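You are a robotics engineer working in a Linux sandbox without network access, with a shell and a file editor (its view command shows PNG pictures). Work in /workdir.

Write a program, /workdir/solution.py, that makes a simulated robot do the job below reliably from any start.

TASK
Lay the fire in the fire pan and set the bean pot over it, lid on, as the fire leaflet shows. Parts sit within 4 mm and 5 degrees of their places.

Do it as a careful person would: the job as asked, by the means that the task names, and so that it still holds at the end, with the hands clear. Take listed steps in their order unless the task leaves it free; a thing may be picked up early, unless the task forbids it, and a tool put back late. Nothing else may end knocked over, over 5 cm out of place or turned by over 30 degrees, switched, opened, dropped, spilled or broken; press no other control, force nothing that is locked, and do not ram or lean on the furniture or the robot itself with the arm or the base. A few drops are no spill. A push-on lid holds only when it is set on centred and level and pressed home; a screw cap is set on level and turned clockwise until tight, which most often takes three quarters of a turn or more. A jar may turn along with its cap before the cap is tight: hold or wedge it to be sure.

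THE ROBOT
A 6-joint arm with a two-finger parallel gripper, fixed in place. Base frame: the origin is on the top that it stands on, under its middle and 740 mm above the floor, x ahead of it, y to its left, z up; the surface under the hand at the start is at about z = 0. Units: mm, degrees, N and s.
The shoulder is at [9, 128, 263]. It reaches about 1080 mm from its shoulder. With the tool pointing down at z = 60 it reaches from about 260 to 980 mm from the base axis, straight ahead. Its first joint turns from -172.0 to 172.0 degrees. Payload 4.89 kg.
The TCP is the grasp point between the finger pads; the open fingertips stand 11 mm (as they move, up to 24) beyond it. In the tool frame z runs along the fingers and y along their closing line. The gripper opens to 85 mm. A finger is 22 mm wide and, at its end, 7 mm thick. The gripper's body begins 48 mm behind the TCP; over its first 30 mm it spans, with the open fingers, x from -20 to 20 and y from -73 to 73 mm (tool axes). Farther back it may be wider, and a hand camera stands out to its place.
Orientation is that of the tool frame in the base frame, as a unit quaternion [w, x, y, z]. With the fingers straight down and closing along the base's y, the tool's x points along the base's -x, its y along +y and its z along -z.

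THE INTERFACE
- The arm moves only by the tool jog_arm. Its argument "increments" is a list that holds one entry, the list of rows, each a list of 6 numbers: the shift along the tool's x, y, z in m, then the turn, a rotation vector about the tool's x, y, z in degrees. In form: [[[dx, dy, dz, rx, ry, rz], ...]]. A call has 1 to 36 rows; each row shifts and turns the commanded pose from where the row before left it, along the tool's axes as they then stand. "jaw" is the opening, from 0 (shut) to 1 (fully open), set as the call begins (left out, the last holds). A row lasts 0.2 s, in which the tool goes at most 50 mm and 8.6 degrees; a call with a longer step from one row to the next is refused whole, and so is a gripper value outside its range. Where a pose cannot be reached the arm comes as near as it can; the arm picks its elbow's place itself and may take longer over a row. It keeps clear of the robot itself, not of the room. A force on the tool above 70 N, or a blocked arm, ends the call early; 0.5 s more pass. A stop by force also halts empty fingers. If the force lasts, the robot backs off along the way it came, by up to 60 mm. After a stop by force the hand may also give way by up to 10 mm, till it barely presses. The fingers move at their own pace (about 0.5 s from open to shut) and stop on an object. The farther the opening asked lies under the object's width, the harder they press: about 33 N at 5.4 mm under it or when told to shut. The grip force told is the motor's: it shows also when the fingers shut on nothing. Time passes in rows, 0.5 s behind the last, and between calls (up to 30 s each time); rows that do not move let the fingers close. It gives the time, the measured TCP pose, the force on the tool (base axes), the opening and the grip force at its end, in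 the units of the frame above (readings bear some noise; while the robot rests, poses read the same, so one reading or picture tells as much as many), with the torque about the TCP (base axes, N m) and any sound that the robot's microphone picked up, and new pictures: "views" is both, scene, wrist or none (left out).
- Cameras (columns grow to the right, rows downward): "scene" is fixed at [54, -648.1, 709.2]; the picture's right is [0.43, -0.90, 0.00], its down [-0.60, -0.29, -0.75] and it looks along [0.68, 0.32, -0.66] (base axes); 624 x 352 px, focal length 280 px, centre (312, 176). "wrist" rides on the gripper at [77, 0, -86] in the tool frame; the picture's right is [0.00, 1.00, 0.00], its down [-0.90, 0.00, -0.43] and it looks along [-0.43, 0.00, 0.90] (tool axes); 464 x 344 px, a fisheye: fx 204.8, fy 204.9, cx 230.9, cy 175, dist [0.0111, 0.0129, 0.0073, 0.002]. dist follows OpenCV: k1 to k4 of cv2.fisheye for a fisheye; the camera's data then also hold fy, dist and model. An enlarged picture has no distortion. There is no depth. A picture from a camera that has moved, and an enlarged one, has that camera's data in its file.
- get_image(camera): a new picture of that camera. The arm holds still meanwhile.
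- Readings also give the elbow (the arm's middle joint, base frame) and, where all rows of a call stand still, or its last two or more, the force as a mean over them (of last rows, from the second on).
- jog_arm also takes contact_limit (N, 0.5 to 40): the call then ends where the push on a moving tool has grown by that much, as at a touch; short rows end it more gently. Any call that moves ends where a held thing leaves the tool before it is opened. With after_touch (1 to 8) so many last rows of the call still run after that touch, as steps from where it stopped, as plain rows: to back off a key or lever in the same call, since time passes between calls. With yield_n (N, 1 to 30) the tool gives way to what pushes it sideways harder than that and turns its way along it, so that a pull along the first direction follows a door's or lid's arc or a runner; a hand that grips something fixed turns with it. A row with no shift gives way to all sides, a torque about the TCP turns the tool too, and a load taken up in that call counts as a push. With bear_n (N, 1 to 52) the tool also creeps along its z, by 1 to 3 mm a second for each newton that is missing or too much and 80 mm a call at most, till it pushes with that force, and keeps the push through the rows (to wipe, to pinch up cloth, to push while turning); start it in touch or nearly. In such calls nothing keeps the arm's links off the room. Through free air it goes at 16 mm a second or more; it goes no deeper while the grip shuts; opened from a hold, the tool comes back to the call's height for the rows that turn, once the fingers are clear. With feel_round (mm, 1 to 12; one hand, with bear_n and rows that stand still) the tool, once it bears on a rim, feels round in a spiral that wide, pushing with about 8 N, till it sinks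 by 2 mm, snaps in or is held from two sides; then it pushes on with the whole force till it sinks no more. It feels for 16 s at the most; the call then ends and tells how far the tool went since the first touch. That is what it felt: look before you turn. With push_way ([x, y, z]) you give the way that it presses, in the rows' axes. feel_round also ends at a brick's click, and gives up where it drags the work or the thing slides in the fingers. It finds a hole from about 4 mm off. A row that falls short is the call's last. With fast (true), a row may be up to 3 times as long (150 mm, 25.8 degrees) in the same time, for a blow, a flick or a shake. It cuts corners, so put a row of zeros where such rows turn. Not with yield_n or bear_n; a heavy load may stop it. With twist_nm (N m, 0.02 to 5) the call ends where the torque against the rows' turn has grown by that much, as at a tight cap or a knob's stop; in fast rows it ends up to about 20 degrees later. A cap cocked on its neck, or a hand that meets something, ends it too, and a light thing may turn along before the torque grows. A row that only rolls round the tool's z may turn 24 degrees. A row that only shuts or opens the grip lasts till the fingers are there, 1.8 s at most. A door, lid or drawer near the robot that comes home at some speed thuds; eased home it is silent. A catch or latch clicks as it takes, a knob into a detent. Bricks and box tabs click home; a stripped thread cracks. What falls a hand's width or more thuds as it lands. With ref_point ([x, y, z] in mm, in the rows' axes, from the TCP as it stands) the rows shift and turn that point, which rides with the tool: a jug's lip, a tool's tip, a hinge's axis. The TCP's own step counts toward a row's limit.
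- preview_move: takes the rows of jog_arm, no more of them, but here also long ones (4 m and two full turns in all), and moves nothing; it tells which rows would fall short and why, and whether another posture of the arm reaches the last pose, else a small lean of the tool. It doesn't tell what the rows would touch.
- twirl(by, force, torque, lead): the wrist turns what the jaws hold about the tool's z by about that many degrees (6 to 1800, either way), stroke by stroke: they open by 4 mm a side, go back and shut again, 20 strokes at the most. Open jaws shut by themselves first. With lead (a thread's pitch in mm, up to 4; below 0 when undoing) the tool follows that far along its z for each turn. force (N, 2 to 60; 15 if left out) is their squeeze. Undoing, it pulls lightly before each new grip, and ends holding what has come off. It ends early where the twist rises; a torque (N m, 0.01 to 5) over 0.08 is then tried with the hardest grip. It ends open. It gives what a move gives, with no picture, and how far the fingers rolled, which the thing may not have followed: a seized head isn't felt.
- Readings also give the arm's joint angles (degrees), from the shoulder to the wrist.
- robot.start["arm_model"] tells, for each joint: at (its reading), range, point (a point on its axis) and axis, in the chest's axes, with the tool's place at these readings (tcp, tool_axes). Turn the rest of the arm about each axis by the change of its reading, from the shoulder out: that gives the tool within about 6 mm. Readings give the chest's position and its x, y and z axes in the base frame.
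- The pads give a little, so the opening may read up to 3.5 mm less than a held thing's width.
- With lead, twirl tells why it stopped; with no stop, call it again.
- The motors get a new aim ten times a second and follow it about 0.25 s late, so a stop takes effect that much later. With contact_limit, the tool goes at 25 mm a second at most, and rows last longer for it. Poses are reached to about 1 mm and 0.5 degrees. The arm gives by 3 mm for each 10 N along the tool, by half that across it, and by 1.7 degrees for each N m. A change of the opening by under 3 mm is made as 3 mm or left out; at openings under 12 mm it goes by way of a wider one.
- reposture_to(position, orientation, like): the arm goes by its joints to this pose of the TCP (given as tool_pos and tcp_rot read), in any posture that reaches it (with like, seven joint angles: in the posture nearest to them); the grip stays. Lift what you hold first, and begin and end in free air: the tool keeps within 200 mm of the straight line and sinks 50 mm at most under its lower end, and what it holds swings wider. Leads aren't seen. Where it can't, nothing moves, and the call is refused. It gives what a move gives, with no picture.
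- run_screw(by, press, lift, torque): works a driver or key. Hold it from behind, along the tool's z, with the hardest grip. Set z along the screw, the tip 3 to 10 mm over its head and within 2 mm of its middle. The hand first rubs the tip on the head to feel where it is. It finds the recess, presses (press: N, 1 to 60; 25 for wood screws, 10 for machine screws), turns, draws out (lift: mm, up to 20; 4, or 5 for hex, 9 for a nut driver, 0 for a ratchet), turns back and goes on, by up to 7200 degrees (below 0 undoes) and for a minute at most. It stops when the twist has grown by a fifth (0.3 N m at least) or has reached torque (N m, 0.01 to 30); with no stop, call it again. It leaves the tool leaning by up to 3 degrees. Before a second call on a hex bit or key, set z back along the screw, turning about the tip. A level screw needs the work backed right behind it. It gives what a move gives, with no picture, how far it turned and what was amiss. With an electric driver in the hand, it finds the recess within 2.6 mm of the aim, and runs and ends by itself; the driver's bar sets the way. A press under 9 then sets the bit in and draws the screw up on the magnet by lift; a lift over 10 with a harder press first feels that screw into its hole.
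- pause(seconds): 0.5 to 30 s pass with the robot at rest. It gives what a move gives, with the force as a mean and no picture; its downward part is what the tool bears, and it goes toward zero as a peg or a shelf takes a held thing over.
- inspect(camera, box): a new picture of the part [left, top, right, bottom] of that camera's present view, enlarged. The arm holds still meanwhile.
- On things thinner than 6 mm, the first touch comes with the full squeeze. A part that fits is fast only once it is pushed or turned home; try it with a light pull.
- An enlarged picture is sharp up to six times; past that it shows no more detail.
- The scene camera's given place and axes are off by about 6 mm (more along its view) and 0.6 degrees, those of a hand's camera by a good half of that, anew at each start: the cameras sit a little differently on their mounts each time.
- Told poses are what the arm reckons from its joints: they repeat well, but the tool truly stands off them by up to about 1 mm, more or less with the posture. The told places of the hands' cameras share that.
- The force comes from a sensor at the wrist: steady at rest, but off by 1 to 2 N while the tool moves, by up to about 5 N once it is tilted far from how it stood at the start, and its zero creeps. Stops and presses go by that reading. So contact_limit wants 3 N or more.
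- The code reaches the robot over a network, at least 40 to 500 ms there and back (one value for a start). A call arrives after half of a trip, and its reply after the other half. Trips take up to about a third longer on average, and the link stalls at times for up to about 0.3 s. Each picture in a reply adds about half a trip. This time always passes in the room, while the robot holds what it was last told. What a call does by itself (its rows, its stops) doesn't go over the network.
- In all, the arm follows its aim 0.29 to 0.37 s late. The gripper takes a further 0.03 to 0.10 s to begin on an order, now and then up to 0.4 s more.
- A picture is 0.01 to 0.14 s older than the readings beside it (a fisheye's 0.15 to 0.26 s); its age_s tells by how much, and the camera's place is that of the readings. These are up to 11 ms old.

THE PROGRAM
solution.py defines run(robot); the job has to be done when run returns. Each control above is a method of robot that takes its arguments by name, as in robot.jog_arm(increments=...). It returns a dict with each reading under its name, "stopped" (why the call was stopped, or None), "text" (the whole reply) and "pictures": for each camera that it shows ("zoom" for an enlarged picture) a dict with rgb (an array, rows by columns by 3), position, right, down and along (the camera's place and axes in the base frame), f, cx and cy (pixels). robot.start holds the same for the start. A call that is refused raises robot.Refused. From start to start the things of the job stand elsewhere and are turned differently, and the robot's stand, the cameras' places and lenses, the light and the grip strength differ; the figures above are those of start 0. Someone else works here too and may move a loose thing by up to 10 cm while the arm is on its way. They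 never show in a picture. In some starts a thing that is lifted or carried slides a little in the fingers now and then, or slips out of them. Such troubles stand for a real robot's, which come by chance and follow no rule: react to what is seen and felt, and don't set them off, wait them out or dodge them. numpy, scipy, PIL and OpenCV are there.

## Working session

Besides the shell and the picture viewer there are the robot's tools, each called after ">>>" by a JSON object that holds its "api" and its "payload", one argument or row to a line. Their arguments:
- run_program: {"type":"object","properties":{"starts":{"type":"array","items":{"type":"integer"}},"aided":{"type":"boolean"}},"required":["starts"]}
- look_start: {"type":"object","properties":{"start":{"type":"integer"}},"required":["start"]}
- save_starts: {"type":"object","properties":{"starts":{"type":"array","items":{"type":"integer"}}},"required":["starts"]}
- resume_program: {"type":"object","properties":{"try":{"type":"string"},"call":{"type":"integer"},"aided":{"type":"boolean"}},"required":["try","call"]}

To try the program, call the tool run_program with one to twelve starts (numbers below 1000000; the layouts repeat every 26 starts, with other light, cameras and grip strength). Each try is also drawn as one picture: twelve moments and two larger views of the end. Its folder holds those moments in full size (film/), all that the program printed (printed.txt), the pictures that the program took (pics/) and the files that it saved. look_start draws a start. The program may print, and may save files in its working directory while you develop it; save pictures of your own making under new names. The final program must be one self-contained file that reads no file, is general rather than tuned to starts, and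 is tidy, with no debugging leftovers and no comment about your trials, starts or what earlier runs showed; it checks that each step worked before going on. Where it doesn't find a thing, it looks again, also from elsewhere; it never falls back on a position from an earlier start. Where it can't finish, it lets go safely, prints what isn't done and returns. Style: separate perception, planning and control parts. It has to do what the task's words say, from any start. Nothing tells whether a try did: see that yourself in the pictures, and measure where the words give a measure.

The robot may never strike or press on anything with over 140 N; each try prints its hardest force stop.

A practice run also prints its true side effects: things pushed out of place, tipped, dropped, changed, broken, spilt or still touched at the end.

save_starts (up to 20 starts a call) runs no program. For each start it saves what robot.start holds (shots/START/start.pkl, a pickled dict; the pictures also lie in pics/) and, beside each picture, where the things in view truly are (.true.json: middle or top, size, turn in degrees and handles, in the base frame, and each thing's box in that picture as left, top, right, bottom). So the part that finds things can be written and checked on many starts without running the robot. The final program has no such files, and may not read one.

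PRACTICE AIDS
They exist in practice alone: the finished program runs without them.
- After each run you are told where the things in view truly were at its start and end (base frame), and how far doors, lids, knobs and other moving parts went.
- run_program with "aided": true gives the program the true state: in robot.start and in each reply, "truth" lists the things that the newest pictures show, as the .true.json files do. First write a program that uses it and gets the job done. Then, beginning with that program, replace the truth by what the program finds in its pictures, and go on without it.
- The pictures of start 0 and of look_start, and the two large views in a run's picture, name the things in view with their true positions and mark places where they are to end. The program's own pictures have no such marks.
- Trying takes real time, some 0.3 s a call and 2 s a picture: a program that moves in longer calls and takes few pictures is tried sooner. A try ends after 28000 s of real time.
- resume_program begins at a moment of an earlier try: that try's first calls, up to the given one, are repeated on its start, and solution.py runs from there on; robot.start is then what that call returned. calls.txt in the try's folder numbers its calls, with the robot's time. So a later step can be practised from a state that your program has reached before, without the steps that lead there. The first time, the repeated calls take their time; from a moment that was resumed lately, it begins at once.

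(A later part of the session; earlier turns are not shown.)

>>> {"api": "run_program", "payload": {
  "starts": [61,62,63,64,65,66,67,68,74,58]
}}

```text
start 61: the program ran to its end; ended at 831 s after 579 calls; force stops 0; side effects: none; picture: runs/033_start61/film.png
truly, at the start (base frame, mm): fire grate middle [800.0, 193.0, 18.0], turned 0.0 degrees; fire starter middle [390.0, -52.0, 27.0], turned -169.0 degrees; kindling stick middle [525.0, -50.0, 21.0], turned 135.0 degrees; kindling stick middle [654.0, -53.0, 21.0], turned -156.0 degrees; kindling stick middle [790.0, 60.0, 21.0], turned 0.0 degrees; kindling stick middle [790.0, 11.0, 21.0], turned 0.0 degrees; kindling stick middle [790.0, -38.0, 21.0], turned 0.0 degrees; kindling stick middle [956.0, 57.0, 21.0], turned 165.0 degrees; kindling stick middle [947.0, 11.0, 21.0], turned 0.0 degrees; kindling stick middle [947.0, -38.0, 21.0], turned 0.0 degrees; steel leg middle [430.0, 83.0, 76.0], turned 0.0 degrees; steel leg middle [430.0, 138.0, 76.0], turned 0.0 degrees; steel leg middle [430.0, 193.0, 76.0], turned 0.0 degrees; steel leg middle [430.0, 248.0, 76.0], turned 0.0 degrees; pot ring middle [280.0, 173.0, 25.0], turned 0.0 degrees; blue bean pot middle [971.0, 258.0, 40.0], turned 16.0 degrees
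truly, at the end (base frame, mm): fire grate middle [595.0, 163.0, 22.0], turned 0.0 degrees; fire starter middle [594.0, 163.0, 42.0], turned -180.0 degrees; kindling stick middle [555.0, 164.0, 54.0], turned -91.0 degrees; kindling stick middle [595.0, 123.0, 36.0], turned 180.0 degrees; kindling stick middle [595.0, 203.0, 36.0], turned 0.0 degrees; kindling stick middle [635.0, 163.0, 54.0], turned 90.0 degrees; kindling stick middle [595.0, 122.0, 72.0], turned 0.0 degrees; kindling stick middle [595.0, 203.0, 72.0], turned -180.0 degrees; kindling stick middle [636.0, 163.0, 90.0], turned 90.0 degrees; kindling stick middle [556.0, 163.0, 90.0], turned 90.0 degrees; steel leg middle [678.0, 80.0, 80.0], turned 0.0 degrees; steel leg middle [678.0, 245.0, 80.0], turned 15.0 degrees; steel leg middle [512.0, 245.0, 80.0], turned 15.0 degrees; steel leg middle [512.0, 80.0, 80.0], turned -30.0 degrees; pot ring middle [596.0, 162.0, 130.0], turned 0.0 degrees; blue bean pot middle [594.0, 162.0, 162.0], turned 92.0 degrees
The fire is laid and the pot stands over it, lid on.

start 62: the program ran to its end; ended at 449 s after 307 calls; force stops 0; side effects: none; picture: runs/033_start62/film.png
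truly, at the start (base frame, mm): fire grate middle [800.0, 193.0, 18.0], turned 0.0 degrees; fire starter middle [420.0, 21.0, 27.0], turned -131.0 degrees; kindling stick middle [595.0, 11.0, 21.0], turned 0.0 degrees; kindling stick middle [487.0, -58.0, 21.0], turned 10.0 degrees; kindling stick middle [790.0, 60.0, 21.0], turned 0.0 degrees; kindling stick middle [797.0, -11.0, 21.0], turned -177.0 degrees; kindling stick middle [787.0, -74.0, 17.0], turned 166.0 degrees; kindling stick middle [947.0, 60.0, 21.0], turned 0.0 degrees; kindling stick middle [947.0, 11.0, 21.0], turned 0.0 degrees; kindling stick middle [947.0, -38.0, 21.0], turned 0.0 degrees; steel leg middle [430.0, 83.0, 76.0], turned 0.0 degrees; steel leg middle [430.0, 138.0, 76.0], turned 0.0 degrees; steel leg middle [430.0, 193.0, 76.0], turned 0.0 degrees; steel leg middle [430.0, 248.0, 76.0], turned 0.0 degrees; pot ring middle [280.0, 173.0, 25.0], turned 0.0 degrees; blue bean pot middle [970.0, 189.0, 40.0], turned -37.0 degrees
truly, at the end (base frame, mm): fire grate middle [595.0, 163.0, 22.0], turned 0.0 degrees; fire starter middle [595.0, 164.0, 42.0], turned -90.0 degrees; kindling stick middle [550.0, 38.0, 21.0], turned -1.0 degrees; kindling stick middle [487.0, -58.0, 21.0], turned 10.0 degrees; kindling stick middle [790.0, 60.0, 21.0], turned 0.0 degrees; kindling stick middle [797.0, -11.0, 21.0], turned -177.0 degrees; kindling stick middle [787.0, -74.0, 17.0], turned 167.0 degrees; kindling stick middle [947.0, 60.0, 21.0], turned 0.0 degrees; kindling stick middle [947.0, 11.0, 21.0], turned 0.0 degrees; kindling stick middle [947.0, -38.0, 21.0], turned 0.0 degrees; steel leg middle [430.0, 83.0, 76.0], turned 0.0 degrees; steel leg middle [430.0, 138.0, 76.0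], turned 0.0 degrees; steel leg middle [430.0, 193.0, 76.0], turned 0.0 degrees; steel leg middle [430.0, 248.0, 76.0], turned 0.0 degrees; pot ring middle [280.0, 173.0, 25.0], turned 0.0 degrees; blue bean pot middle [970.0, 189.0, 40.0], turned -37.0 degrees
Stopped: the fingers met something on their way to it. Not done: a stick of layer 1, a stick of layer 1, a stick of layer 2, a stick of layer 2, a stick of layer 3, a stick of layer 3, a stick of layer 4, a stick of layer 4, a leg, a leg, a leg, a leg, the pot ring, the bean pot, the lid.

start 63: the program ran to its end; ended at 603 s after 529 calls; force stops 0; side effects: none; picture: runs/033_start63/film.png
truly, at the start (base frame, mm): fire grate middle [800.0, 193.0, 18.0], turned 0.0 degrees; fire starter middle [385.0, -86.0, 15.0], turned -25.0 degrees; kindling stick middle [595.0, 11.0, 21.0], turned 0.0 degrees; kindling stick middle [645.0, -88.0, 9.0], turned -8.0 degrees; kindling stick middle [775.0, 72.0, 21.0], turned 150.0 degrees; kindling stick middle [790.0, 11.0, 21.0], turned 0.0 degrees; kindling stick middle [790.0, -38.0, 21.0], turned 0.0 degrees; kindling stick middle [947.0, 60.0, 21.0], turned 0.0 degrees; kindling stick middle [947.0, 11.0, 21.0], turned 0.0 degrees; kindling stick middle [947.0, -38.0, 21.0], turned 0.0 degrees; steel leg middle [430.0, 83.0, 76.0], turned 0.0 degrees; steel leg middle [430.0, 138.0, 76.0], turned 0.0 degrees; steel leg middle [430.0, 193.0, 76.0], turned 0.0 degrees; steel leg middle [430.0, 248.0, 76.0], turned 0.0 degrees; pot ring middle [280.0, 173.0, 25.0], turned 0.0 degrees; blue bean pot middle [931.0, 209.0, 40.0], turned 2.0 degrees
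truly, at the end (base frame, mm): fire grate middle [595.0, 162.0, 22.0], turned 0.0 degrees; fire starter middle [595.0, 163.0, 42.0], turned 90.0 degrees; kindling stick middle [595.0, 203.0, 36.0], turned 0.0 degrees; kindling stick middle [636.0, 163.0, 54.0], turned 90.0 degrees; kindling stick middle [595.0, 122.0, 36.0], turned 180.0 degrees; kindling stick middle [555.0, 163.0, 54.0], turned 90.0 degrees; kindling stick middle [595.0, 123.0, 72.0], turned 0.0 degrees; kindling stick middle [595.0, 203.0, 72.0], turned 0.0 degrees; kindling stick middle [636.0, 163.0, 90.0], turned 90.0 degrees; kindling stick middle [556.0, 164.0, 90.0], turned 90.0 degrees; steel leg middle [678.0, 80.0, 80.0], turned 0.0 degrees; steel leg middle [678.0, 246.0, 80.0], turned 15.0 degrees; steel leg middle [512.0, 246.0, 80.0], turned 15.0 degrees; steel leg middle [512.0, 81.0, 80.0], turned -30.0 degrees; pot ring middle [595.0, 163.0, 130.0], turned 0.0 degrees; blue bean pot middle [595.0, 164.0, 162.0], turned -89.0 degrees
The fire is laid and the pot stands over it, lid on.

start 64: the program ran to its end; ended at 1267 s after 630 calls; force stops 0; side effects: bf starter on the floor; picture: runs/033_start64/film.png
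truly, at the start (base frame, mm): fire grate middle [750.0, 193.0, 18.0], turned 0.0 degrees; fire starter middle [412.0, -89.0, 15.0], turned -172.0 degrees; kindling stick middle [545.0, 11.0, 21.0], turned 0.0 degrees; kindling stick middle [545.0, -38.0, 21.0], turned 0.0 degrees; kindling stick middle [740.0, 60.0, 21.0], turned 0.0 degrees; kindling stick middle [740.0, 11.0, 21.0], turned 0.0 degrees; kindling stick middle [697.0, -54.0, 21.0], turned -175.0 degrees; kindling stick middle [923.0, 71.0, 21.0], turned -158.0 degrees; kindling stick middle [939.0, 10.0, 21.0], turned 1.0 degrees; kindling stick middle [897.0, -38.0, 21.0], turned 0.0 degrees; steel leg middle [380.0, 83.0, 76.0], turned 0.0 degrees; steel leg middle [380.0, 138.0, 76.0], turned 0.0 degrees; steel leg middle [380.0, 193.0, 76.0], turned 0.0 degrees; steel leg middle [380.0, 248.0, 76.0], turned 0.0 degrees; pot ring middle [230.0, 173.0, 25.0], turned 0.0 degrees; blue bean pot middle [900.0, 183.0, 40.0], turned 0.0 degrees
truly, at the end (base frame, mm): fire grate middle [545.0, 163.0, 22.0], turned 0.0 degrees; kindling stick middle [545.0, 11.0, 21.0], turned 0.0 degrees; kindling stick middle [545.0, -38.0, 21.0], turned 0.0 degrees; kindling stick middle [740.0, 60.0, 21.0], turned 0.0 degrees; kindling stick middle [740.0, 11.0, 21.0], turned 0.0 degrees; kindling stick middle [697.0, -54.0, 21.0], turned -175.0 degrees; kindling stick middle [923.0, 71.0, 21.0], turned -158.0 degrees; kindling stick middle [939.0, 10.0, 21.0], turned 1.0 degrees; kindling stick middle [897.0, -38.0, 21.0], turned 0.0 degrees; steel leg middle [380.0, 83.0, 76.0], turned 0.0 degrees; steel leg middle [380.0, 138.0, 76.0], turned 0.0 degrees; steel leg middle [380.0, 193.0, 76.0], turned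 0.0 degrees; steel leg middle [380.0, 248.0, 76.0], turned 0.0 degrees; pot ring middle [230.0, 173.0, 25.0], turned 0.0 degrees; blue bean pot middle [900.0, 183.0, 40.0], turned 0.0 degrees; blue pot lid middle [242.0, -18.0, 31.0], turned 61.0 degrees
Stopped: it is nowhere to be seen. Not done: the fire starter, a stick of layer 1, a stick of layer 1, a stick of layer 2, a stick of layer 2, a stick of layer 3, a stick of layer 3, a stick of layer 4, a stick of layer 4, a leg, a leg, a leg, a leg, the pot ring, the bean pot, the lid.

start 65: the program ran to its end; ended at 587 s after 531 calls; force stops 0; side effects: none; picture: runs/033_start65/film.png
truly, at the start (base frame, mm): fire grate middle [800.0, 143.0, 18.0], turned 0.0 degrees; fire starter middle [469.0, -78.0, 27.0], turned -132.0 degrees; kindling stick middle [595.0, -39.0, 21.0], turned 0.0 degrees; kindling stick middle [595.0, -88.0, 21.0], turned 0.0 degrees; kindling stick middle [815.0, -96.0, 21.0], turned 1.0 degrees; kindling stick middle [781.0, -6.0, 21.0], turned -134.0 degrees; kindling stick middle [689.0, -85.0, 21.0], turned -84.0 degrees; kindling stick middle [947.0, 10.0, 21.0], turned 0.0 degrees; kindling stick middle [947.0, -39.0, 21.0], turned 0.0 degrees; kindling stick middle [1013.0, -126.0, 9.0], turned 2.0 degrees; steel leg middle [430.0, 33.0, 76.0], turned 0.0 degrees; steel leg middle [430.0, 88.0, 76.0], turned 0.0 degrees; steel leg middle [430.0, 143.0, 76.0], turned 0.0 degrees; steel leg middle [430.0, 198.0, 76.0], turned 0.0 degrees; pot ring middle [280.0, 123.0, 25.0], turned 0.0 degrees; blue bean pot middle [950.0, 133.0, 40.0], turned 0.0 degrees
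truly, at the end (base frame, mm): fire grate middle [595.0, 113.0, 22.0], turned 0.0 degrees; fire starter middle [594.0, 113.0, 42.0], turned -90.0 degrees; kindling stick middle [595.0, 154.0, 36.0], turned 0.0 degrees; kindling stick middle [595.0, 73.0, 36.0], turned 0.0 degrees; kindling stick middle [595.0, 73.0, 72.0], turned 0.0 degrees; kindling stick middle [635.0, 114.0, 54.0], turned -90.0 degrees; kindling stick middle [555.0, 113.0, 54.0], turned -90.0 degrees; kindling stick middle [595.0, 153.0, 72.0], turned 0.0 degrees; kindling stick middle [635.0, 114.0, 90.0], turned 90.0 degrees; kindling stick middle [555.0, 113.0, 90.0], turned 90.0 degrees; steel leg middle [678.0, 31.0, 80.0], turned 15.0 degrees; steel leg middle [678.0, 197.0, 80.0], turned 15.0 degrees; steel leg middle [512.0, 196.0, 80.0], turned 0.0 degrees; steel leg middle [512.0, 30.0, 80.0], turned -15.0 degrees; pot ring middle [597.0, 114.0, 130.0], turned 0.0 degrees; blue bean pot middle [595.0, 112.0, 162.0], turned 89.0 degrees
The fire is laid and the pot stands over it, lid on.

start 66: the program ran to its end; ended at 625 s after 560 calls; force stops 0; side effects: none; picture: runs/033_start66/film.png
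truly, at the start (base frame, mm): fire grate middle [800.0, 193.0, 18.0], turned 0.0 degrees; fire starter middle [382.0, -83.0, 15.0], turned -83.0 degrees; kindling stick middle [427.0, -7.0, 21.0], turned 11.0 degrees; kindling stick middle [717.0, -46.0, 21.0], turned -2.0 degrees; kindling stick middle [790.0, 60.0, 21.0], turned 0.0 degrees; kindling stick middle [953.0, 109.0, 21.0], turned -174.0 degrees; kindling stick middle [604.0, 18.0, 21.0], turned -4.0 degrees; kindling stick middle [947.0, 60.0, 21.0], turned 0.0 degrees; kindling stick middle [995.0, 23.0, 21.0], turned 1.0 degrees; kindling stick middle [947.0, -38.0, 21.0], turned 0.0 degrees; steel leg middle [430.0, 83.0, 76.0], turned 0.0 degrees; steel leg middle [430.0, 138.0, 76.0], turned 0.0 degrees; steel leg middle [430.0, 193.0, 76.0], turned 0.0 degrees; steel leg middle [430.0, 248.0, 76.0], turned 0.0 degrees; pot ring middle [280.0, 173.0, 25.0], turned 0.0 degrees; blue bean pot middle [967.0, 242.0, 40.0], turned -168.0 degrees
truly, at the end (base frame, mm): fire grate middle [594.0, 162.0, 22.0], turned 0.0 degrees; fire starter middle [594.0, 163.0, 42.0], turned 0.0 degrees; kindling stick middle [555.0, 163.0, 54.0], turned 90.0 degrees; kindling stick middle [635.0, 163.0, 54.0], turned -90.0 degrees; kindling stick middle [595.0, 122.0, 36.0], turned 0.0 degrees; kindling stick middle [595.0, 123.0, 72.0], turned -180.0 degrees; kindling stick middle [595.0, 203.0, 36.0], turned 0.0 degrees; kindling stick middle [594.0, 203.0, 72.0], turned 0.0 degrees; kindling stick middle [555.0, 164.0, 90.0], turned 90.0 degrees; kindling stick middle [635.0, 163.0, 90.0], turned 90.0 degrees; steel leg middle [678.0, 80.0, 80.0], turned 0.0 degrees; steel leg middle [678.0, 246.0,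 80.0], turned 15.0 degrees; steel leg middle [512.0, 245.0, 80.0], turned 15.0 degrees; steel leg middle [512.0, 80.0, 80.0], turned -30.0 degrees; pot ring middle [596.0, 163.0, 130.0], turned 0.0 degrees; blue bean pot middle [596.0, 162.0, 162.0], turned -91.0 degrees
The fire is laid and the pot stands over it, lid on.

start 67: the program ran to its end; ended at 768 s after 555 calls; force stops 0; side effects: none; picture: runs/033_start67/film.png
truly, at the start (base frame, mm): fire grate middle [750.0, 193.0, 18.0], turned 0.0 degrees; fire starter middle [422.0, 9.0, 27.0], turned -35.0 degrees; kindling stick middle [545.0, 11.0, 21.0], turned 0.0 degrees; kindling stick middle [545.0, -38.0, 21.0], turned 0.0 degrees; kindling stick middle [740.0, 60.0, 21.0], turned 0.0 degrees; kindling stick middle [740.0, 11.0, 21.0], turned 0.0 degrees; kindling stick middle [712.0, -52.0, 21.0], turned 32.0 degrees; kindling stick middle [897.0, 60.0, 21.0], turned 0.0 degrees; kindling stick middle [897.0, 11.0, 21.0], turned 0.0 degrees; kindling stick middle [894.0, -68.0, 19.0], turned -161.0 degrees; steel leg middle [380.0, 83.0, 76.0], turned 0.0 degrees; steel leg middle [380.0, 138.0, 76.0], turned 0.0 degrees; steel leg middle [380.0, 193.0, 76.0], turned 0.0 degrees; steel leg middle [380.0, 248.0, 76.0], turned 0.0 degrees; pot ring middle [230.0, 173.0, 25.0], turned 0.0 degrees; blue bean pot middle [900.0, 183.0, 40.0], turned 0.0 degrees
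truly, at the end (base frame, mm): fire grate middle [545.0, 164.0, 22.0], turned 0.0 degrees; fire starter middle [545.0, 164.0, 42.0], turned 0.0 degrees; kindling stick middle [545.0, 204.0, 36.0], turned 0.0 degrees; kindling stick middle [546.0, 123.0, 36.0], turned 0.0 degrees; kindling stick middle [506.0, 163.0, 54.0], turned -90.0 degrees; kindling stick middle [586.0, 163.0, 54.0], turned 90.0 degrees; kindling stick middle [546.0, 123.0, 72.0], turned 0.0 degrees; kindling stick middle [546.0, 204.0, 72.0], turned 0.0 degrees; kindling stick middle [585.0, 163.0, 90.0], turned 90.0 degrees; kindling stick middle [505.0, 163.0, 90.0], turned -90.0 degrees; steel leg middle [628.0, 80.0, 80.0], turned 0.0 degrees; steel leg middle [628.0, 246.0, 80.0], turned 15.0 degrees; steel leg middle [462.0, 247.0, 80.0], turned 15.0 degrees; steel leg middle [462.0, 80.0, 80.0], turned -30.0 degrees; pot ring middle [545.0, 164.0, 130.0], turned 0.0 degrees; blue bean pot middle [545.0, 164.0, 162.0], turned -89.0 degrees
The fire is laid and the pot stands over it, lid on.

start 68: the program ran to its end; ended at 1059 s after 746 calls; force stops 0; side effects: bf lid on the floor; picture: runs/033_start68/film.png
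truly, at the start (base frame, mm): fire grate middle [800.0, 143.0, 18.0], turned 0.0 degrees; fire starter middle [489.0, -90.0, 27.0], turned -30.0 degrees; kindling stick middle [595.0, -39.0, 21.0], turned 0.0 degrees; kindling stick middle [612.0, -87.0, 21.0], turned -17.0 degrees; kindling stick middle [790.0, 10.0, 21.0], turned 0.0 degrees; kindling stick middle [764.0, -41.0, 21.0], turned -7.0 degrees; kindling stick middle [790.0, -88.0, 21.0], turned 0.0 degrees; kindling stick middle [998.0, 35.0, 21.0], turned 174.0 degrees; kindling stick middle [947.0, -39.0, 21.0], turned 0.0 degrees; kindling stick middle [947.0, -88.0, 21.0], turned 0.0 degrees; steel leg middle [430.0, 33.0, 76.0], turned 0.0 degrees; steel leg middle [430.0, 88.0, 76.0], turned 0.0 degrees; steel leg middle [430.0, 143.0, 76.0], turned 0.0 degrees; steel leg middle [430.0, 198.0, 76.0], turned 0.0 degrees; pot ring middle [280.0, 123.0, 25.0], turned 0.0 degrees; blue bean pot middle [980.0, 153.0, 40.0], turned 160.0 degrees
truly, at the end (base frame, mm): fire grate middle [595.0, 113.0, 22.0], turned 0.0 degrees; fire starter middle [593.0, 114.0, 42.0], turned 0.0 degrees; kindling stick middle [596.0, 153.0, 36.0], turned 0.0 degrees; kindling stick middle [596.0, 72.0, 36.0], turned 0.0 degrees; kindling stick middle [555.0, 113.0, 54.0], turned -90.0 degrees; kindling stick middle [635.0, 113.0, 54.0], turned 90.0 degrees; kindling stick middle [595.0, 73.0, 72.0], turned 0.0 degrees; kindling stick middle [554.0, 114.0, 90.0], turned 90.0 degrees; kindling stick middle [595.0, 153.0, 72.0], turned 0.0 degrees; kindling stick middle [636.0, 112.0, 90.0], turned 90.0 degrees; steel leg middle [678.0, 30.0, 80.0], turned 24.0 degrees; steel leg middle [678.0, 196.0, 80.0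], turned 15.0 degrees; steel leg middle [512.0, 195.0, 80.0], turned 1.0 degrees; steel leg middle [512.0, 29.0, 80.0], turned -15.0 degrees; pot ring middle [594.0, 112.0, 130.0], turned 0.0 degrees; blue bean pot middle [595.0, 115.0, 162.0], turned 90.0 degrees
The fire is laid and the pot stands over it, lid on.

start 74: the program ran to its end; ended at 677 s after 529 calls; force stops 0; side effects: none; picture: runs/033_start74/film.png
truly, at the start (base frame, mm): fire grate middle [750.0, 143.0, 18.0], turned 0.0 degrees; fire starter middle [374.0, -92.0, 27.0], turned -83.0 degrees; kindling stick middle [502.0, -50.0, 21.0], turned 160.0 degrees; kindling stick middle [601.0, -105.0, 21.0], turned -4.0 degrees; kindling stick middle [740.0, 10.0, 21.0], turned 0.0 degrees; kindling stick middle [740.0, -39.0, 21.0], turned 0.0 degrees; kindling stick middle [740.0, -88.0, 21.0], turned 0.0 degrees; kindling stick middle [976.0, -125.0, 9.0], turned 5.0 degrees; kindling stick middle [897.0, -39.0, 21.0], turned 0.0 degrees; kindling stick middle [897.0, -88.0, 21.0], turned 0.0 degrees; steel leg middle [380.0, 33.0, 76.0], turned 0.0 degrees; steel leg middle [380.0, 88.0, 76.0], turned 0.0 degrees; steel leg middle [380.0, 143.0, 76.0], turned 0.0 degrees; steel leg middle [380.0, 198.0, 76.0], turned 0.0 degrees; pot ring middle [230.0, 123.0, 25.0], turned 0.0 degrees; blue bean pot middle [900.0, 133.0, 40.0], turned 0.0 degrees
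truly, at the end (base frame, mm): fire grate middle [545.0, 112.0, 22.0], turned 0.0 degrees; fire starter middle [544.0, 113.0, 42.0], turned 0.0 degrees; kindling stick middle [545.0, 153.0, 36.0], turned 180.0 degrees; kindling stick middle [505.0, 113.0, 54.0], turned 90.0 degrees; kindling stick middle [545.0, 73.0, 36.0], turned 0.0 degrees; kindling stick middle [585.0, 113.0, 54.0], turned 90.0 degrees; kindling stick middle [545.0, 72.0, 72.0], turned 0.0 degrees; kindling stick middle [505.0, 113.0, 90.0], turned 90.0 degrees; kindling stick middle [545.0, 152.0, 72.0], turned 0.0 degrees; kindling stick middle [585.0, 113.0, 90.0], turned 90.0 degrees; steel leg middle [628.0, 30.0, 80.0], turned 15.0 degrees; steel leg middle [628.0, 196.0, 80.0], turned 15.0 degrees; steel leg middle [462.0, 196.0, 80.0], turned 14.0 degrees; steel leg middle [462.0, 30.0, 80.0], turned -15.0 degrees; pot ring middle [545.0, 113.0, 130.0], turned 0.0 degrees; blue bean pot middle [546.0, 112.0, 162.0], turned 91.0 degrees
The fire is laid and the pot stands over it, lid on.

start 58: the program ran to its end; ended at 652 s after 553 calls; force stops 0; side effects: none; picture: runs/033_start58/film.png
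truly, at the start (base frame, mm): fire grate middle [750.0, 93.0, 18.0], turned 0.0 degrees; fire starter middle [368.0, -141.0, 27.0], turned 93.0 degrees; kindling stick middle [545.0, -89.0, 21.0], turned 0.0 degrees; kindling stick middle [545.0, -138.0, 21.0], turned 0.0 degrees; kindling stick middle [740.0, -40.0, 21.0], turned 0.0 degrees; kindling stick middle [939.0, 26.0, 21.0], turned 14.0 degrees; kindling stick middle [740.0, -138.0, 21.0], turned 0.0 degrees; kindling stick middle [923.0, -36.0, 21.0], turned 171.0 degrees; kindling stick middle [915.0, -99.0, 21.0], turned 180.0 degrees; kindling stick middle [954.0, -185.0, 9.0], turned -9.0 degrees; steel leg middle [380.0, -17.0, 76.0], turned 0.0 degrees; steel leg middle [380.0, 38.0, 76.0], turned 0.0 degrees; steel leg middle [380.0, 93.0, 76.0], turned 0.0 degrees; steel leg middle [380.0, 148.0, 76.0], turned 0.0 degrees; pot ring middle [230.0, 73.0, 25.0], turned 0.0 degrees; blue bean pot middle [906.0, 176.0, 40.0], turned 36.0 degrees
truly, at the end (base frame, mm): fire grate middle [545.0, 63.0, 22.0], turned 0.0 degrees; fire starter middle [544.0, 63.0, 42.0], turned 90.0 degrees; kindling stick middle [545.0, 103.0, 36.0], turned 0.0 degrees; kindling stick middle [545.0, 23.0, 36.0], turned 0.0 degrees; kindling stick middle [505.0, 63.0, 54.0], turned -90.0 degrees; kindling stick middle [544.0, 103.0, 72.0], turned 0.0 degrees; kindling stick middle [584.0, 62.0, 54.0], turned 90.0 degrees; kindling stick middle [545.0, 23.0, 72.0], turned 180.0 degrees; kindling stick middle [585.0, 64.0, 90.0], turned -90.0 degrees; kindling stick middle [505.0, 64.0, 90.0], turned 90.0 degrees; steel leg middle [628.0, -20.0, 80.0], turned 15.0 degrees; steel leg middle [628.0, 146.0, 80.0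], turned 30.0 degrees; steel leg middle [462.0, 145.0, 80.0], turned 0.0 degrees; steel leg middle [462.0, -20.0, 80.0], turned -30.0 degrees; pot ring middle [544.0, 63.0, 130.0], turned 0.0 degrees; blue bean pot middle [546.0, 61.0, 162.0], turned 90.0 degrees
The fire is laid and the pot stands over it, lid on.
```

View /workdir/runs/033_start62/film.png

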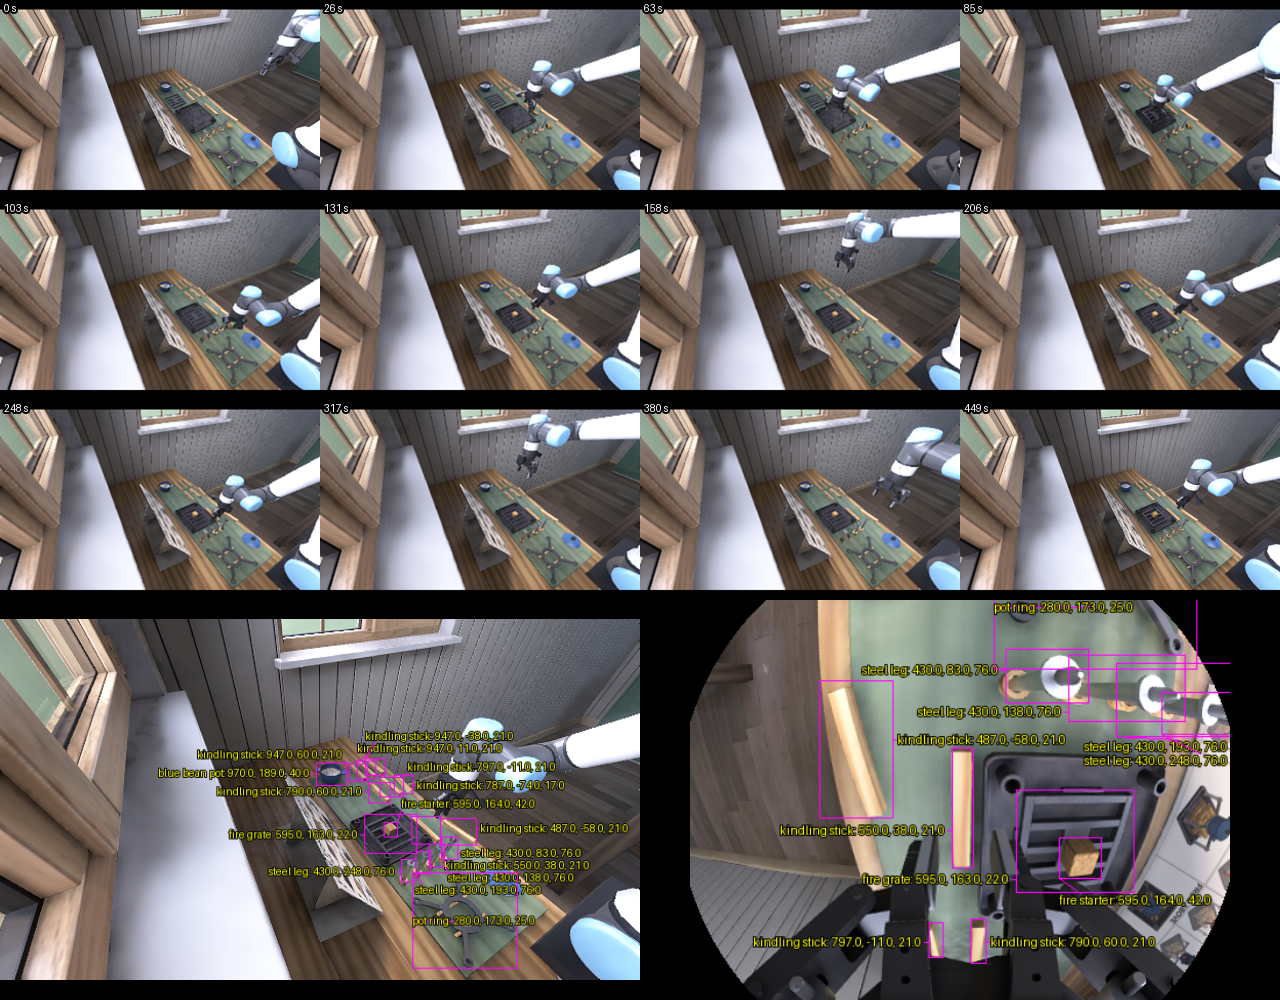

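View /workdir/runs/033_start64/film.png

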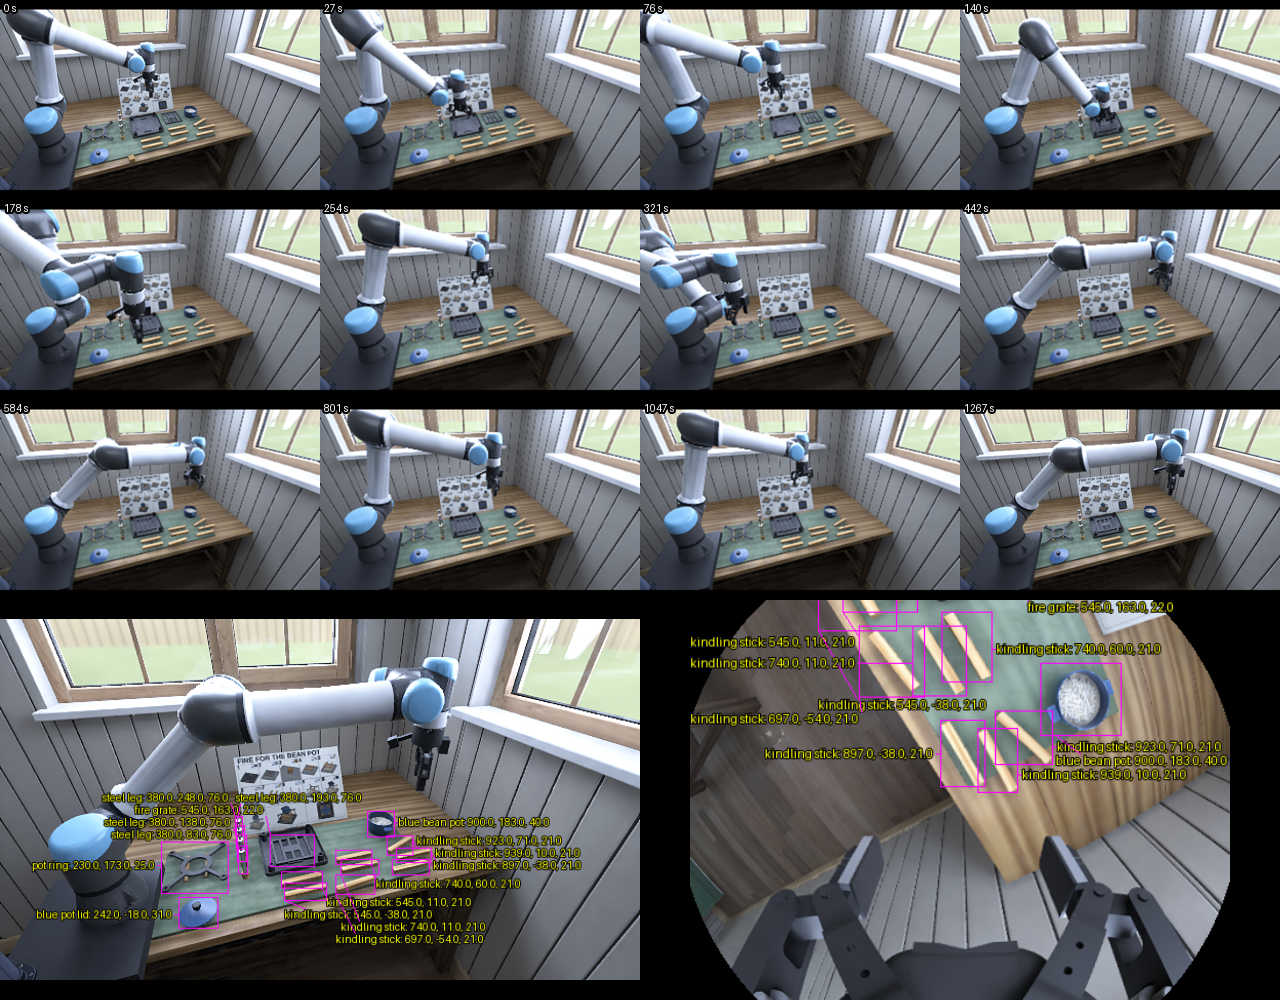

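View /workdir/runs/033_start68/film.png

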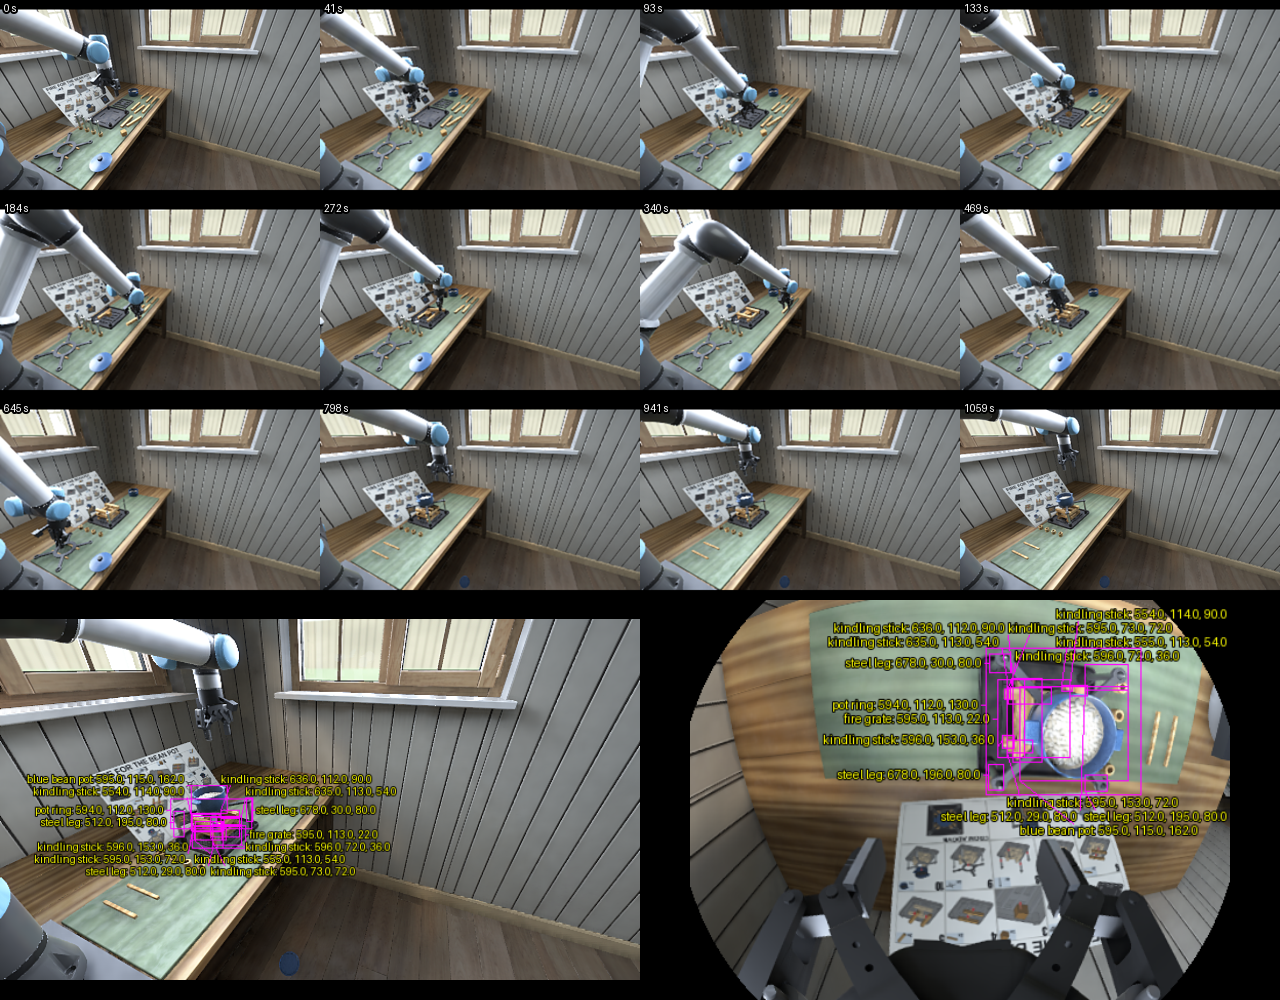

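```bash
cd /workdir; ls runs/033_start62 | head; ls runs/033_start62/pics | wc -l; head -c 1500 runs/033_start62/calls.txt; cat dev/debug.py; cat dev/util.py; cat dev/log.sh; cat dev/mk.sh
```

```text
calls.txt
film
film.png
pics
printed.txt
solution.py
150
1 0.5 s preview_move
2 2.9 s jog_arm
3 4.0 s pause
4 4.0 s inspect
5 4.2 s preview_move
6 6.0 s jog_arm
7 7.1 s pause
8 7.2 s inspect
9 7.3 s preview_move
10 9.0 s jog_arm
11 10.1 s pause
12 10.2 s inspect
13 10.3 s preview_move
14 11.6 s jog_arm
15 12.7 s pause
16 12.8 s inspect
17 18.3 s preview_move
18 20.8 s jog_arm
19 21.9 s pause
20 22.1 s inspect
21 22.2 s preview_move
22 26.1 s jog_arm
23 27.1 s pause
24 27.2 s inspect
25 27.4 s preview_move
26 31.1 s jog_arm
27 32.1 s pause
28 32.2 s inspect
29 32.4 s preview_move
30 36.1 s jog_arm
31 37.1 s pause
32 37.4 s inspect
33 62.9 s pause
34 63.0 s inspect
35 63.7 s preview_move
36 66.0 s jog_arm
37 67.0 s pause
38 67.1 s inspect
39 67.3 s preview_move
40 68.8 s jog_arm
41 69.9 s pause
42 70.0 s inspect
43 73.0 s jog_arm
44 74.7 s jog_arm
45 75.7 s pause
46 75.8 s inspect
47 77.0 s jog_arm
48 77.2 s preview_move
49 79.7 s jog_arm
50 80.7 s pause
51 80.8 s inspect
52 82.0 s pause
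53 82.1 s inspect
54 83.6 s jog_arm
55 84.7 s pause
56 84.8 s inspect
57 85.8 s jog_arm
58 88.3 s jog_arm
59 89.4 s jog_arm
60 90.9 s jog_arm
61 92.0 s pause
62 92.1 s inspect
63 92.4 s preview_move
64 96.7 s jog_arm
65 97.8 s pause
66 97.9 s inspect
67 98.1 s preview_move
68 99.4 s jog_arm
69 100.4 s pause
70 100.5 s inspect
71 103.4 s jog_arm
72 105.1 s jog_arm
73 106.2 s pause
74 106.2 s inspect
75 107.4 s jog_arm
76 107.6 s preview_move
77 110.5 s jog_arm
78 111.6 s pause
79 111.7 s inspect
80 112.8 s pause
81 112.9 s inspect
82 114.4 s jog_arm
8

# ---- development hooks
import pickle, time, traceback
np.set_printoptions(precision=2, suppress=True, linewidth=200)
_LOG = []
def print(*a):
    _LOG.append(' '.join(map(str, a)))
_TRUTH = {'now': [], 'start': None}
def _true(thing):
    mid = apply(thing.pose, (thing.shape.low + thing.shape.high) / 2)
    c = [t for t in _TRUTH['now'] if t['name'].endswith(thing.shape.name)]
    if not c: return ''
    t = min(c, key=lambda t: np.linalg.norm(np.subtract(t.get('centre', t.get('top')), mid)))
    dy = wrap(yaw_of(thing.pose) - t['yaw'] - 90 * (thing.shape is POT), thing.shape.period or 1e-9)
    return f" | est-true {mid - t.get('centre', t.get('top'))} {dy:.1f} T{t.get('tilt', 0):.0f}"
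_N = [0]
def _pp(pose): return f"{pose[:3,3]} yaw {yaw_of(pose):.1f} tilt {tilt_of(pose):.1f}"
def _draw(tag, view, things, others=()):
    im = (255*(view.picture['rgb'][..., ::-1]/255.)**0.75).astype(np.uint8)
    im = cv2.resize(im, None, fx=1.5, fy=1.5, interpolation=cv2.INTER_CUBIC)
    for t, col in zip(things, [(0,0,255)]+[(0,255,255)]*20):
        px = visible_outline(t, view, [o for o in [*things, *others] if o is not t])[1]
        for u, v in (px + 0.5) * 1.5 - 0.5: cv2.circle(im, (int(u*16), int(v*16)), 10, col, -1, cv2.LINE_AA, 4)
    _N[0] += 1
    cv2.imwrite(f"d{_N[0]:03d}_{tag}.jpg", im)
    return _N[0]
def _wrap(owner, name, after):
    inner = getattr(owner, name) if owner else globals()[name]
    def outer(*a, **k):
        r = inner(*a, **k); after(r, *a, **k); return r
    if owner: setattr(owner, name, outer)
    else: globals()[name] = outer
_inner_follow = Arm.follow
def _follow(arm, poses, **o):
    r = 'EXC'
    try:
        r = _inner_follow(arm, poses, **o); return r
    finally:
        text = arm.reply['text']; tail = [l for l in text.split('\n') if 'sound' in l.lower() or 'heard' in l.lower() or 'reach' in l or ('stopped' in l and 'changed by as much' not in l)]
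        if 'contact_limit' in o or o.get('jaw') == 0 or r is not True or tail:
            print(f"    {'touch' if 'contact_limit' in o else 'shut' if o.get('jaw') == 0 else 'jog'} {len(poses)} {r} t={arm.reply.get('time_s')} at {arm.pose[:3,3]} err {arm.pose[:3,3]-poses[-1][:3,3]} w={arm.opening} F={arm.reply['contact_force']}" + (' REPLY ' + ' / '.join(tail)[:300] if tail else ''))
Arm.follow = _follow
def _confirm(r, scene, part, views):
    n = _draw('look_'+part.shape.name, views[-1], [part], scene.things(part))
    print(f"  [{n}] confirm {part.shape.name} {r} {_pp(part.pose)} sup {[round(float(support(part,[v],scene.things(part))[0]),2) for v in views]}" + _true(part))
_wrap(Scene, 'confirm', _confirm)
def _inhand(r, held, view, others):
    d = r[0].pose @ inverse(held.pose)
    print(f"  inhand {held.shape.name} share {r[1]:.2f} shift {r[0].position-held.position} rot {rotation_vector(d)} world {_pp(view.hand.pose @ r[0].pose)}" + _true(r[0].moved(view.hand.pose)))
_wrap(None, 'find_in_hand', _inhand)
def _drift(r, scene, step, view, held):
    n = _draw('hand_'+step.kind.name, view, [held]+[b.moved(r) for b in scene.bearers(step)], scene.things(*scene.bearers(step), scene.pan))
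    print(f"  [{n}] drift {r[:2,3]}")
_wrap(Scene, 'drift', _drift)
def _update(r, scene, views):
    n = [_draw('study', v, scene.parts, [scene.pan]) for v in views][-1:] if scene.built else []
    def tell(p):
        e = _true(p)
        return f"{p.shape.name} {p.middle.round().astype(int).tolist()}" + (f' T{tilt_of(p.pose):.0f}' if tilt_of(p.pose) > 1 else '')
    print(f'  {n} update {len(views)} cpu={time.process_time():.0f} built {len(scene.built)} lacking {len(scene.steps) - len(scene.parts)}:', '; '.join(map(tell, scene.loose)))
_wrap(Scene, 'update', _update)
_wrap(None, 'calibrate', lambda r, t, v: print('  calibrate', len(v), _pp(t.pose), v[0].mount[:3,3], rotation_vector(v[0].mount)))
def _before(owner, name, f):
    inner = getattr(owner, name)
    def outer(*a, **k):
        f(*a, **k); return inner(*a, **k)
    setattr(owner, name, outer)
_before(Builder, 'take', lambda b, part, grip: print(f"== {part.shape.name} t={b.arm.reply.get('time_s')} cpu={time.process_time():.0f}: {_pp(part.pose)} grip at {grip.pose[:3,3]} lean {180-tilt_of(part.pose@grip.pose):.0f} open {grip.opening} joints {np.array(b.arm.kinematics.joints(part.pose@grip.pose))}"))
def _check(r, scene, step, part, view):
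    n = _draw('laid_'+step.kind.name, view, [part], scene.things(part))
    e = inverse(scene.pan.pose @ step.place) @ part.pose
    print(f"  [{n}] LAID {step.kind.name} {r} share {merit(part, [view], scene.things(part)):.2f} off {e[:2,3]} yaw {wrap(yaw_of(e), step.kind.period or 1e-9):.1f}" + _true(part))
_wrap(Scene, 'check', _check)
_before(Builder, 'take_note', lambda b, t: print("TROUBLE", b.scene.open_steps[0].name if b.scene.open_steps else 'end', '-', t, f"t={b.arm.reply.get('time_s')}"))
_before(Builder, 'clear', lambda b, parts: print("NOTE clear", [(p.shape.name, *p.middle.round().astype(int).tolist()) for p in parts]))
_before(Builder, 'put_back', lambda b: print("NOTE put back"))
_wrap(Arm, 'reaches', lambda r, *a: r or print("NOTE route refused by preview"))
def _undisturbed(r, scene, view, held):
    n = _draw('side', view, [scene.pan, *scene.built], list(held))
    print(f"  [{n}] side {r}", ' '.join(f"{p.shape.name[:3]} %.2f/%d" % support(p, [view], [*held, *scene.things(p)]) for p in [scene.pan, *scene.built[-4:]]))
_wrap(Scene, 'undisturbed', _undisturbed)
_wrap(Builder, 'lower', lambda r, *a: print(f"  proud {r:.1f}"))
_wrap(Planner, 'shove', lambda r, *a: print("  SHOVE", r and [_pp(p) for p in r]))
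_before(Builder, 'set_aside', lambda b, r: print("  SPOT", _pp(r)))

# ---- recording for offline replay
import io
_RECORDS, _VIEWS = [], []
_NAMES = {id(v): k for k, v in list(globals().items()) if isinstance(v, Shape)}
class _Pickler(pickle.Pickler):
    def persistent_id(self, obj):
        if isinstance(obj, View):
            meta = {k: v for k, v in obj.picture.items() if k != 'rgb'}; meta['sum'] = int(obj.picture['rgb'].sum())
            opening = next(o for o in range(0, 86) if hand_shape(o) is obj.hand.shape) if not hasattr(obj, '_o') else obj._o
            obj._o = opening
            return ('view', meta, opening, obj.hand.pose.copy(), obj.mount.copy())
        if callable(obj) and getattr(obj, '__name__', '') in ('grips', 'makeshift_grips'):
            return ('shape', obj.__name__)
        if isinstance(obj, Shape):
            return ('shape', _NAMES.get(id(obj), 'HOLDER'))
        if isinstance(obj, (Scene, Thing, Step, Grip, Planner, Kinematics)):
            self.keep.append(obj)
        return None
    def reducer_override(self, obj):
        if isinstance(obj, type) and obj.__name__ in globals() and globals()[obj.__name__] is obj and obj.__module__ == Thing.__module__:
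            return eval, (f"__import__('lib').{obj.__name__}",)
        return NotImplemented
def _record(owner, name):
    inner = getattr(owner, name) if owner else globals()[name]
    def outer(*a, **k):
        buf = io.BytesIO(); p = _Pickler(buf); p.keep = []
        try:
            p.dump((a, k)); _RECORDS.append((name, _N[0], buf.getvalue()))
        except Exception as e: print('record failed', name, e)
        return inner(*a, **k)
    if owner: setattr(owner, name, outer)
    else: globals()[name] = outer
for _o, _n in ((Scene, 'update'), (Scene, 'confirm'), (Scene, 'drift'), (Scene, 'check'), (Scene, 'undisturbed'), (None, 'find_in_hand'), (None, 'calibrate'), (Planner, 'routes'), (Planner, 'grip'), (Planner, 'placing'), (Planner, 'shove')):
    if hasattr(_o, _n) if _o else _n in globals(): _record(_o, _n)
def _score(robot):
    if 'truth' not in robot.start: return
    g = [t for t in robot.start['truth'] if 'grate' in t['name']][0]
    pan = level(*g['centre'][:2], 12, g['yaw']) @ shift(-205, -30)
    seen = robot.get_image(camera='scene')['truth'] + robot.get_image(camera='wrist')['truth']
    out = []
    for step in leaflet_steps():
        goal = pan @ step.place; mid = apply(goal, (step.kind.low + step.kind.high) / 2)
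        c = [t for t in seen if t['name'].endswith(step.kind.name)]
        t = min(c, key=lambda t: np.linalg.norm(np.subtract(t['centre'], mid)), default=None)
        e = np.linalg.norm(np.subtract(t['centre'], mid)) if t else 99
        out.append(f"{step.kind.name[:3]} " + ('?' if e > 17 else f"{e:.1f}/{wrap(t['yaw'] + 90 * (step.kind is POT) - yaw_of(goal), step.kind.period or 1e-9):.0f}"))
    print('SCORE', ' '.join(out))
_ALL_TRUTH = []
_run = run
def run(robot):
    class Spy:
        Refused, start = robot.Refused, robot.start
        def __getattr__(self, name):
            def call(**k):
                r = getattr(robot, name)(**k)
                if r.get('pictures') and 'truth' in r:
                    _TRUTH['now'] = r['truth']; _TRUTH['robot'] = robot
                    _TRUTH['recent'] = dict(enumerate(r['truth']))
                    _ALL_TRUTH.append((len(_RECORDS), r['truth']))
                return r
            return call
    try:
        _run(Spy())
    except BaseException:
        print(traceback.format_exc()); print('NOTE CRASH')
    finally:
        try: _score(robot)
        except Exception: print(traceback.format_exc())
        open('log.txt', 'w').write('\n'.join(_LOG) + '\n')
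        pickle.dump(_RECORDS, open('records.pkl', 'wb')); pickle.dump(_ALL_TRUTH, open('truths.pkl', 'wb'))
import pickle, sys, glob, json, time
sys.path.insert(0,'/workdir/dev')
from lib import *
import lib
np.set_printoptions(precision=2, suppress=True, linewidth=160)
def load(folder):
    out, truth, mat, model = pickle.load(open(folder+'/views.pkl','rb'))
    mount = np.eye(4)
    views = {}
    for tag, pic, pose, opening in out:
        views.setdefault(tag, []).append(View(pic, Thing(hand_shape(round(opening)), pose), mount))
    return views, truth, mat, mount
def draw(view, things, scale=2, others=None, gamma=0.7):
    im = (255*(view.picture['rgb'][..., ::-1]/255.)**gamma).astype(np.uint8)
    im = cv2.resize(im, None, fx=scale, fy=scale, interpolation=cv2.INTER_CUBIC)
    for t in things:
        lines = t.shape.outline(apply(inverse(t.pose), view.eye))
        p = apply(t.pose, lines[:, :3])
        p = p[view.shows(p, [o for o in (others if others is not None else things) if o is not t])]
        for u, v in (view.project(p) + 0.5) * scale - 0.5 if len(p) else []:
            cv2.circle(im, (int(u*16), int(v*16)), 12, (0, 0, 255), -1, cv2.LINE_AA, 4)
    return im
def sheet(ims, cols, path):
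    from mont import mont
    cv2.imwrite(path, mont(ims, cols))
def tpose(t):
    return level(*t['centre'], t['yaw'])
import io
class Replay:
    def __init__(self, folder):
        self.folder = folder
        self.records = pickle.load(open(folder+'/records.pkl','rb'))
        self.pics = [(json.load(open(f)), f[:-5]+'.png') for f in sorted(glob.glob(folder+'/pics/*.json')) if 'true' not in f]
    def find(self, name):
        return [i for i, r in enumerate(self.records) if r[0] == name]
    def get(self, i):
        outer = self; cache = {}
        class U(pickle.Unpickler):
            def persistent_load(self, pid):
                if pid[0] == 'shape': return getattr(lib, pid[1])
                _, meta, opening, pose, mount = pid
                def cost(j):
                    j = j.get('camera', j)
                    return np.abs(np.subtract(j['position'], meta['position'])).sum() + abs(j['cx']-meta['cx']) + abs(j['f']-meta['f']) + np.abs(np.subtract(j['along'], meta['along'])).sum()*10 + 10*abs(j.get('age_s',0)-meta.get('age_s',0))
                near = sorted(outer.pics, key=lambda p: cost(p[0]))
                f = near[0][1]
                if 'sum' in meta: f = next((p[1] for p in near[:60] if int(cv2.imread(p[1]).sum()) == meta['sum']), f)
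                if f not in cache:
                    cache[f] = View(dict(meta, rgb=cv2.imread(f)[..., ::-1].copy()), Thing(hand_shape(opening), pose), mount); cache[f].file = f
                return cache[f]
        r = U(io.BytesIO(self.records[i][2])).load()
        for a in r[0]:
            s = getattr(a, 'scene', a)
            if isinstance(s, Scene):
                s.__dict__.setdefault('phantoms', [])
                if s.shunned and not any(f.shape is MAT_BULK for f in s.fixtures): s.fixtures.append(Thing(MAT_BULK, s.mat.pose))
        return r
def pp(pose): return f"{pose[:3,3]} yaw {yaw_of(pose):.1f} tilt {tilt_of(pose):.1f}"
cut -c1-${W:-200} $1/log.txt | sed 's/stopped in row.*force on.*/STOP/'
cd /workdir; cat src/[1-5]*.py > dev/lib.py; cat dev/lib.py dev/debug.py "$@" > solution.py; python -c "import solution"
```

```bash
cd /workdir; sh dev/mk.sh
```

```text
(no output)
```

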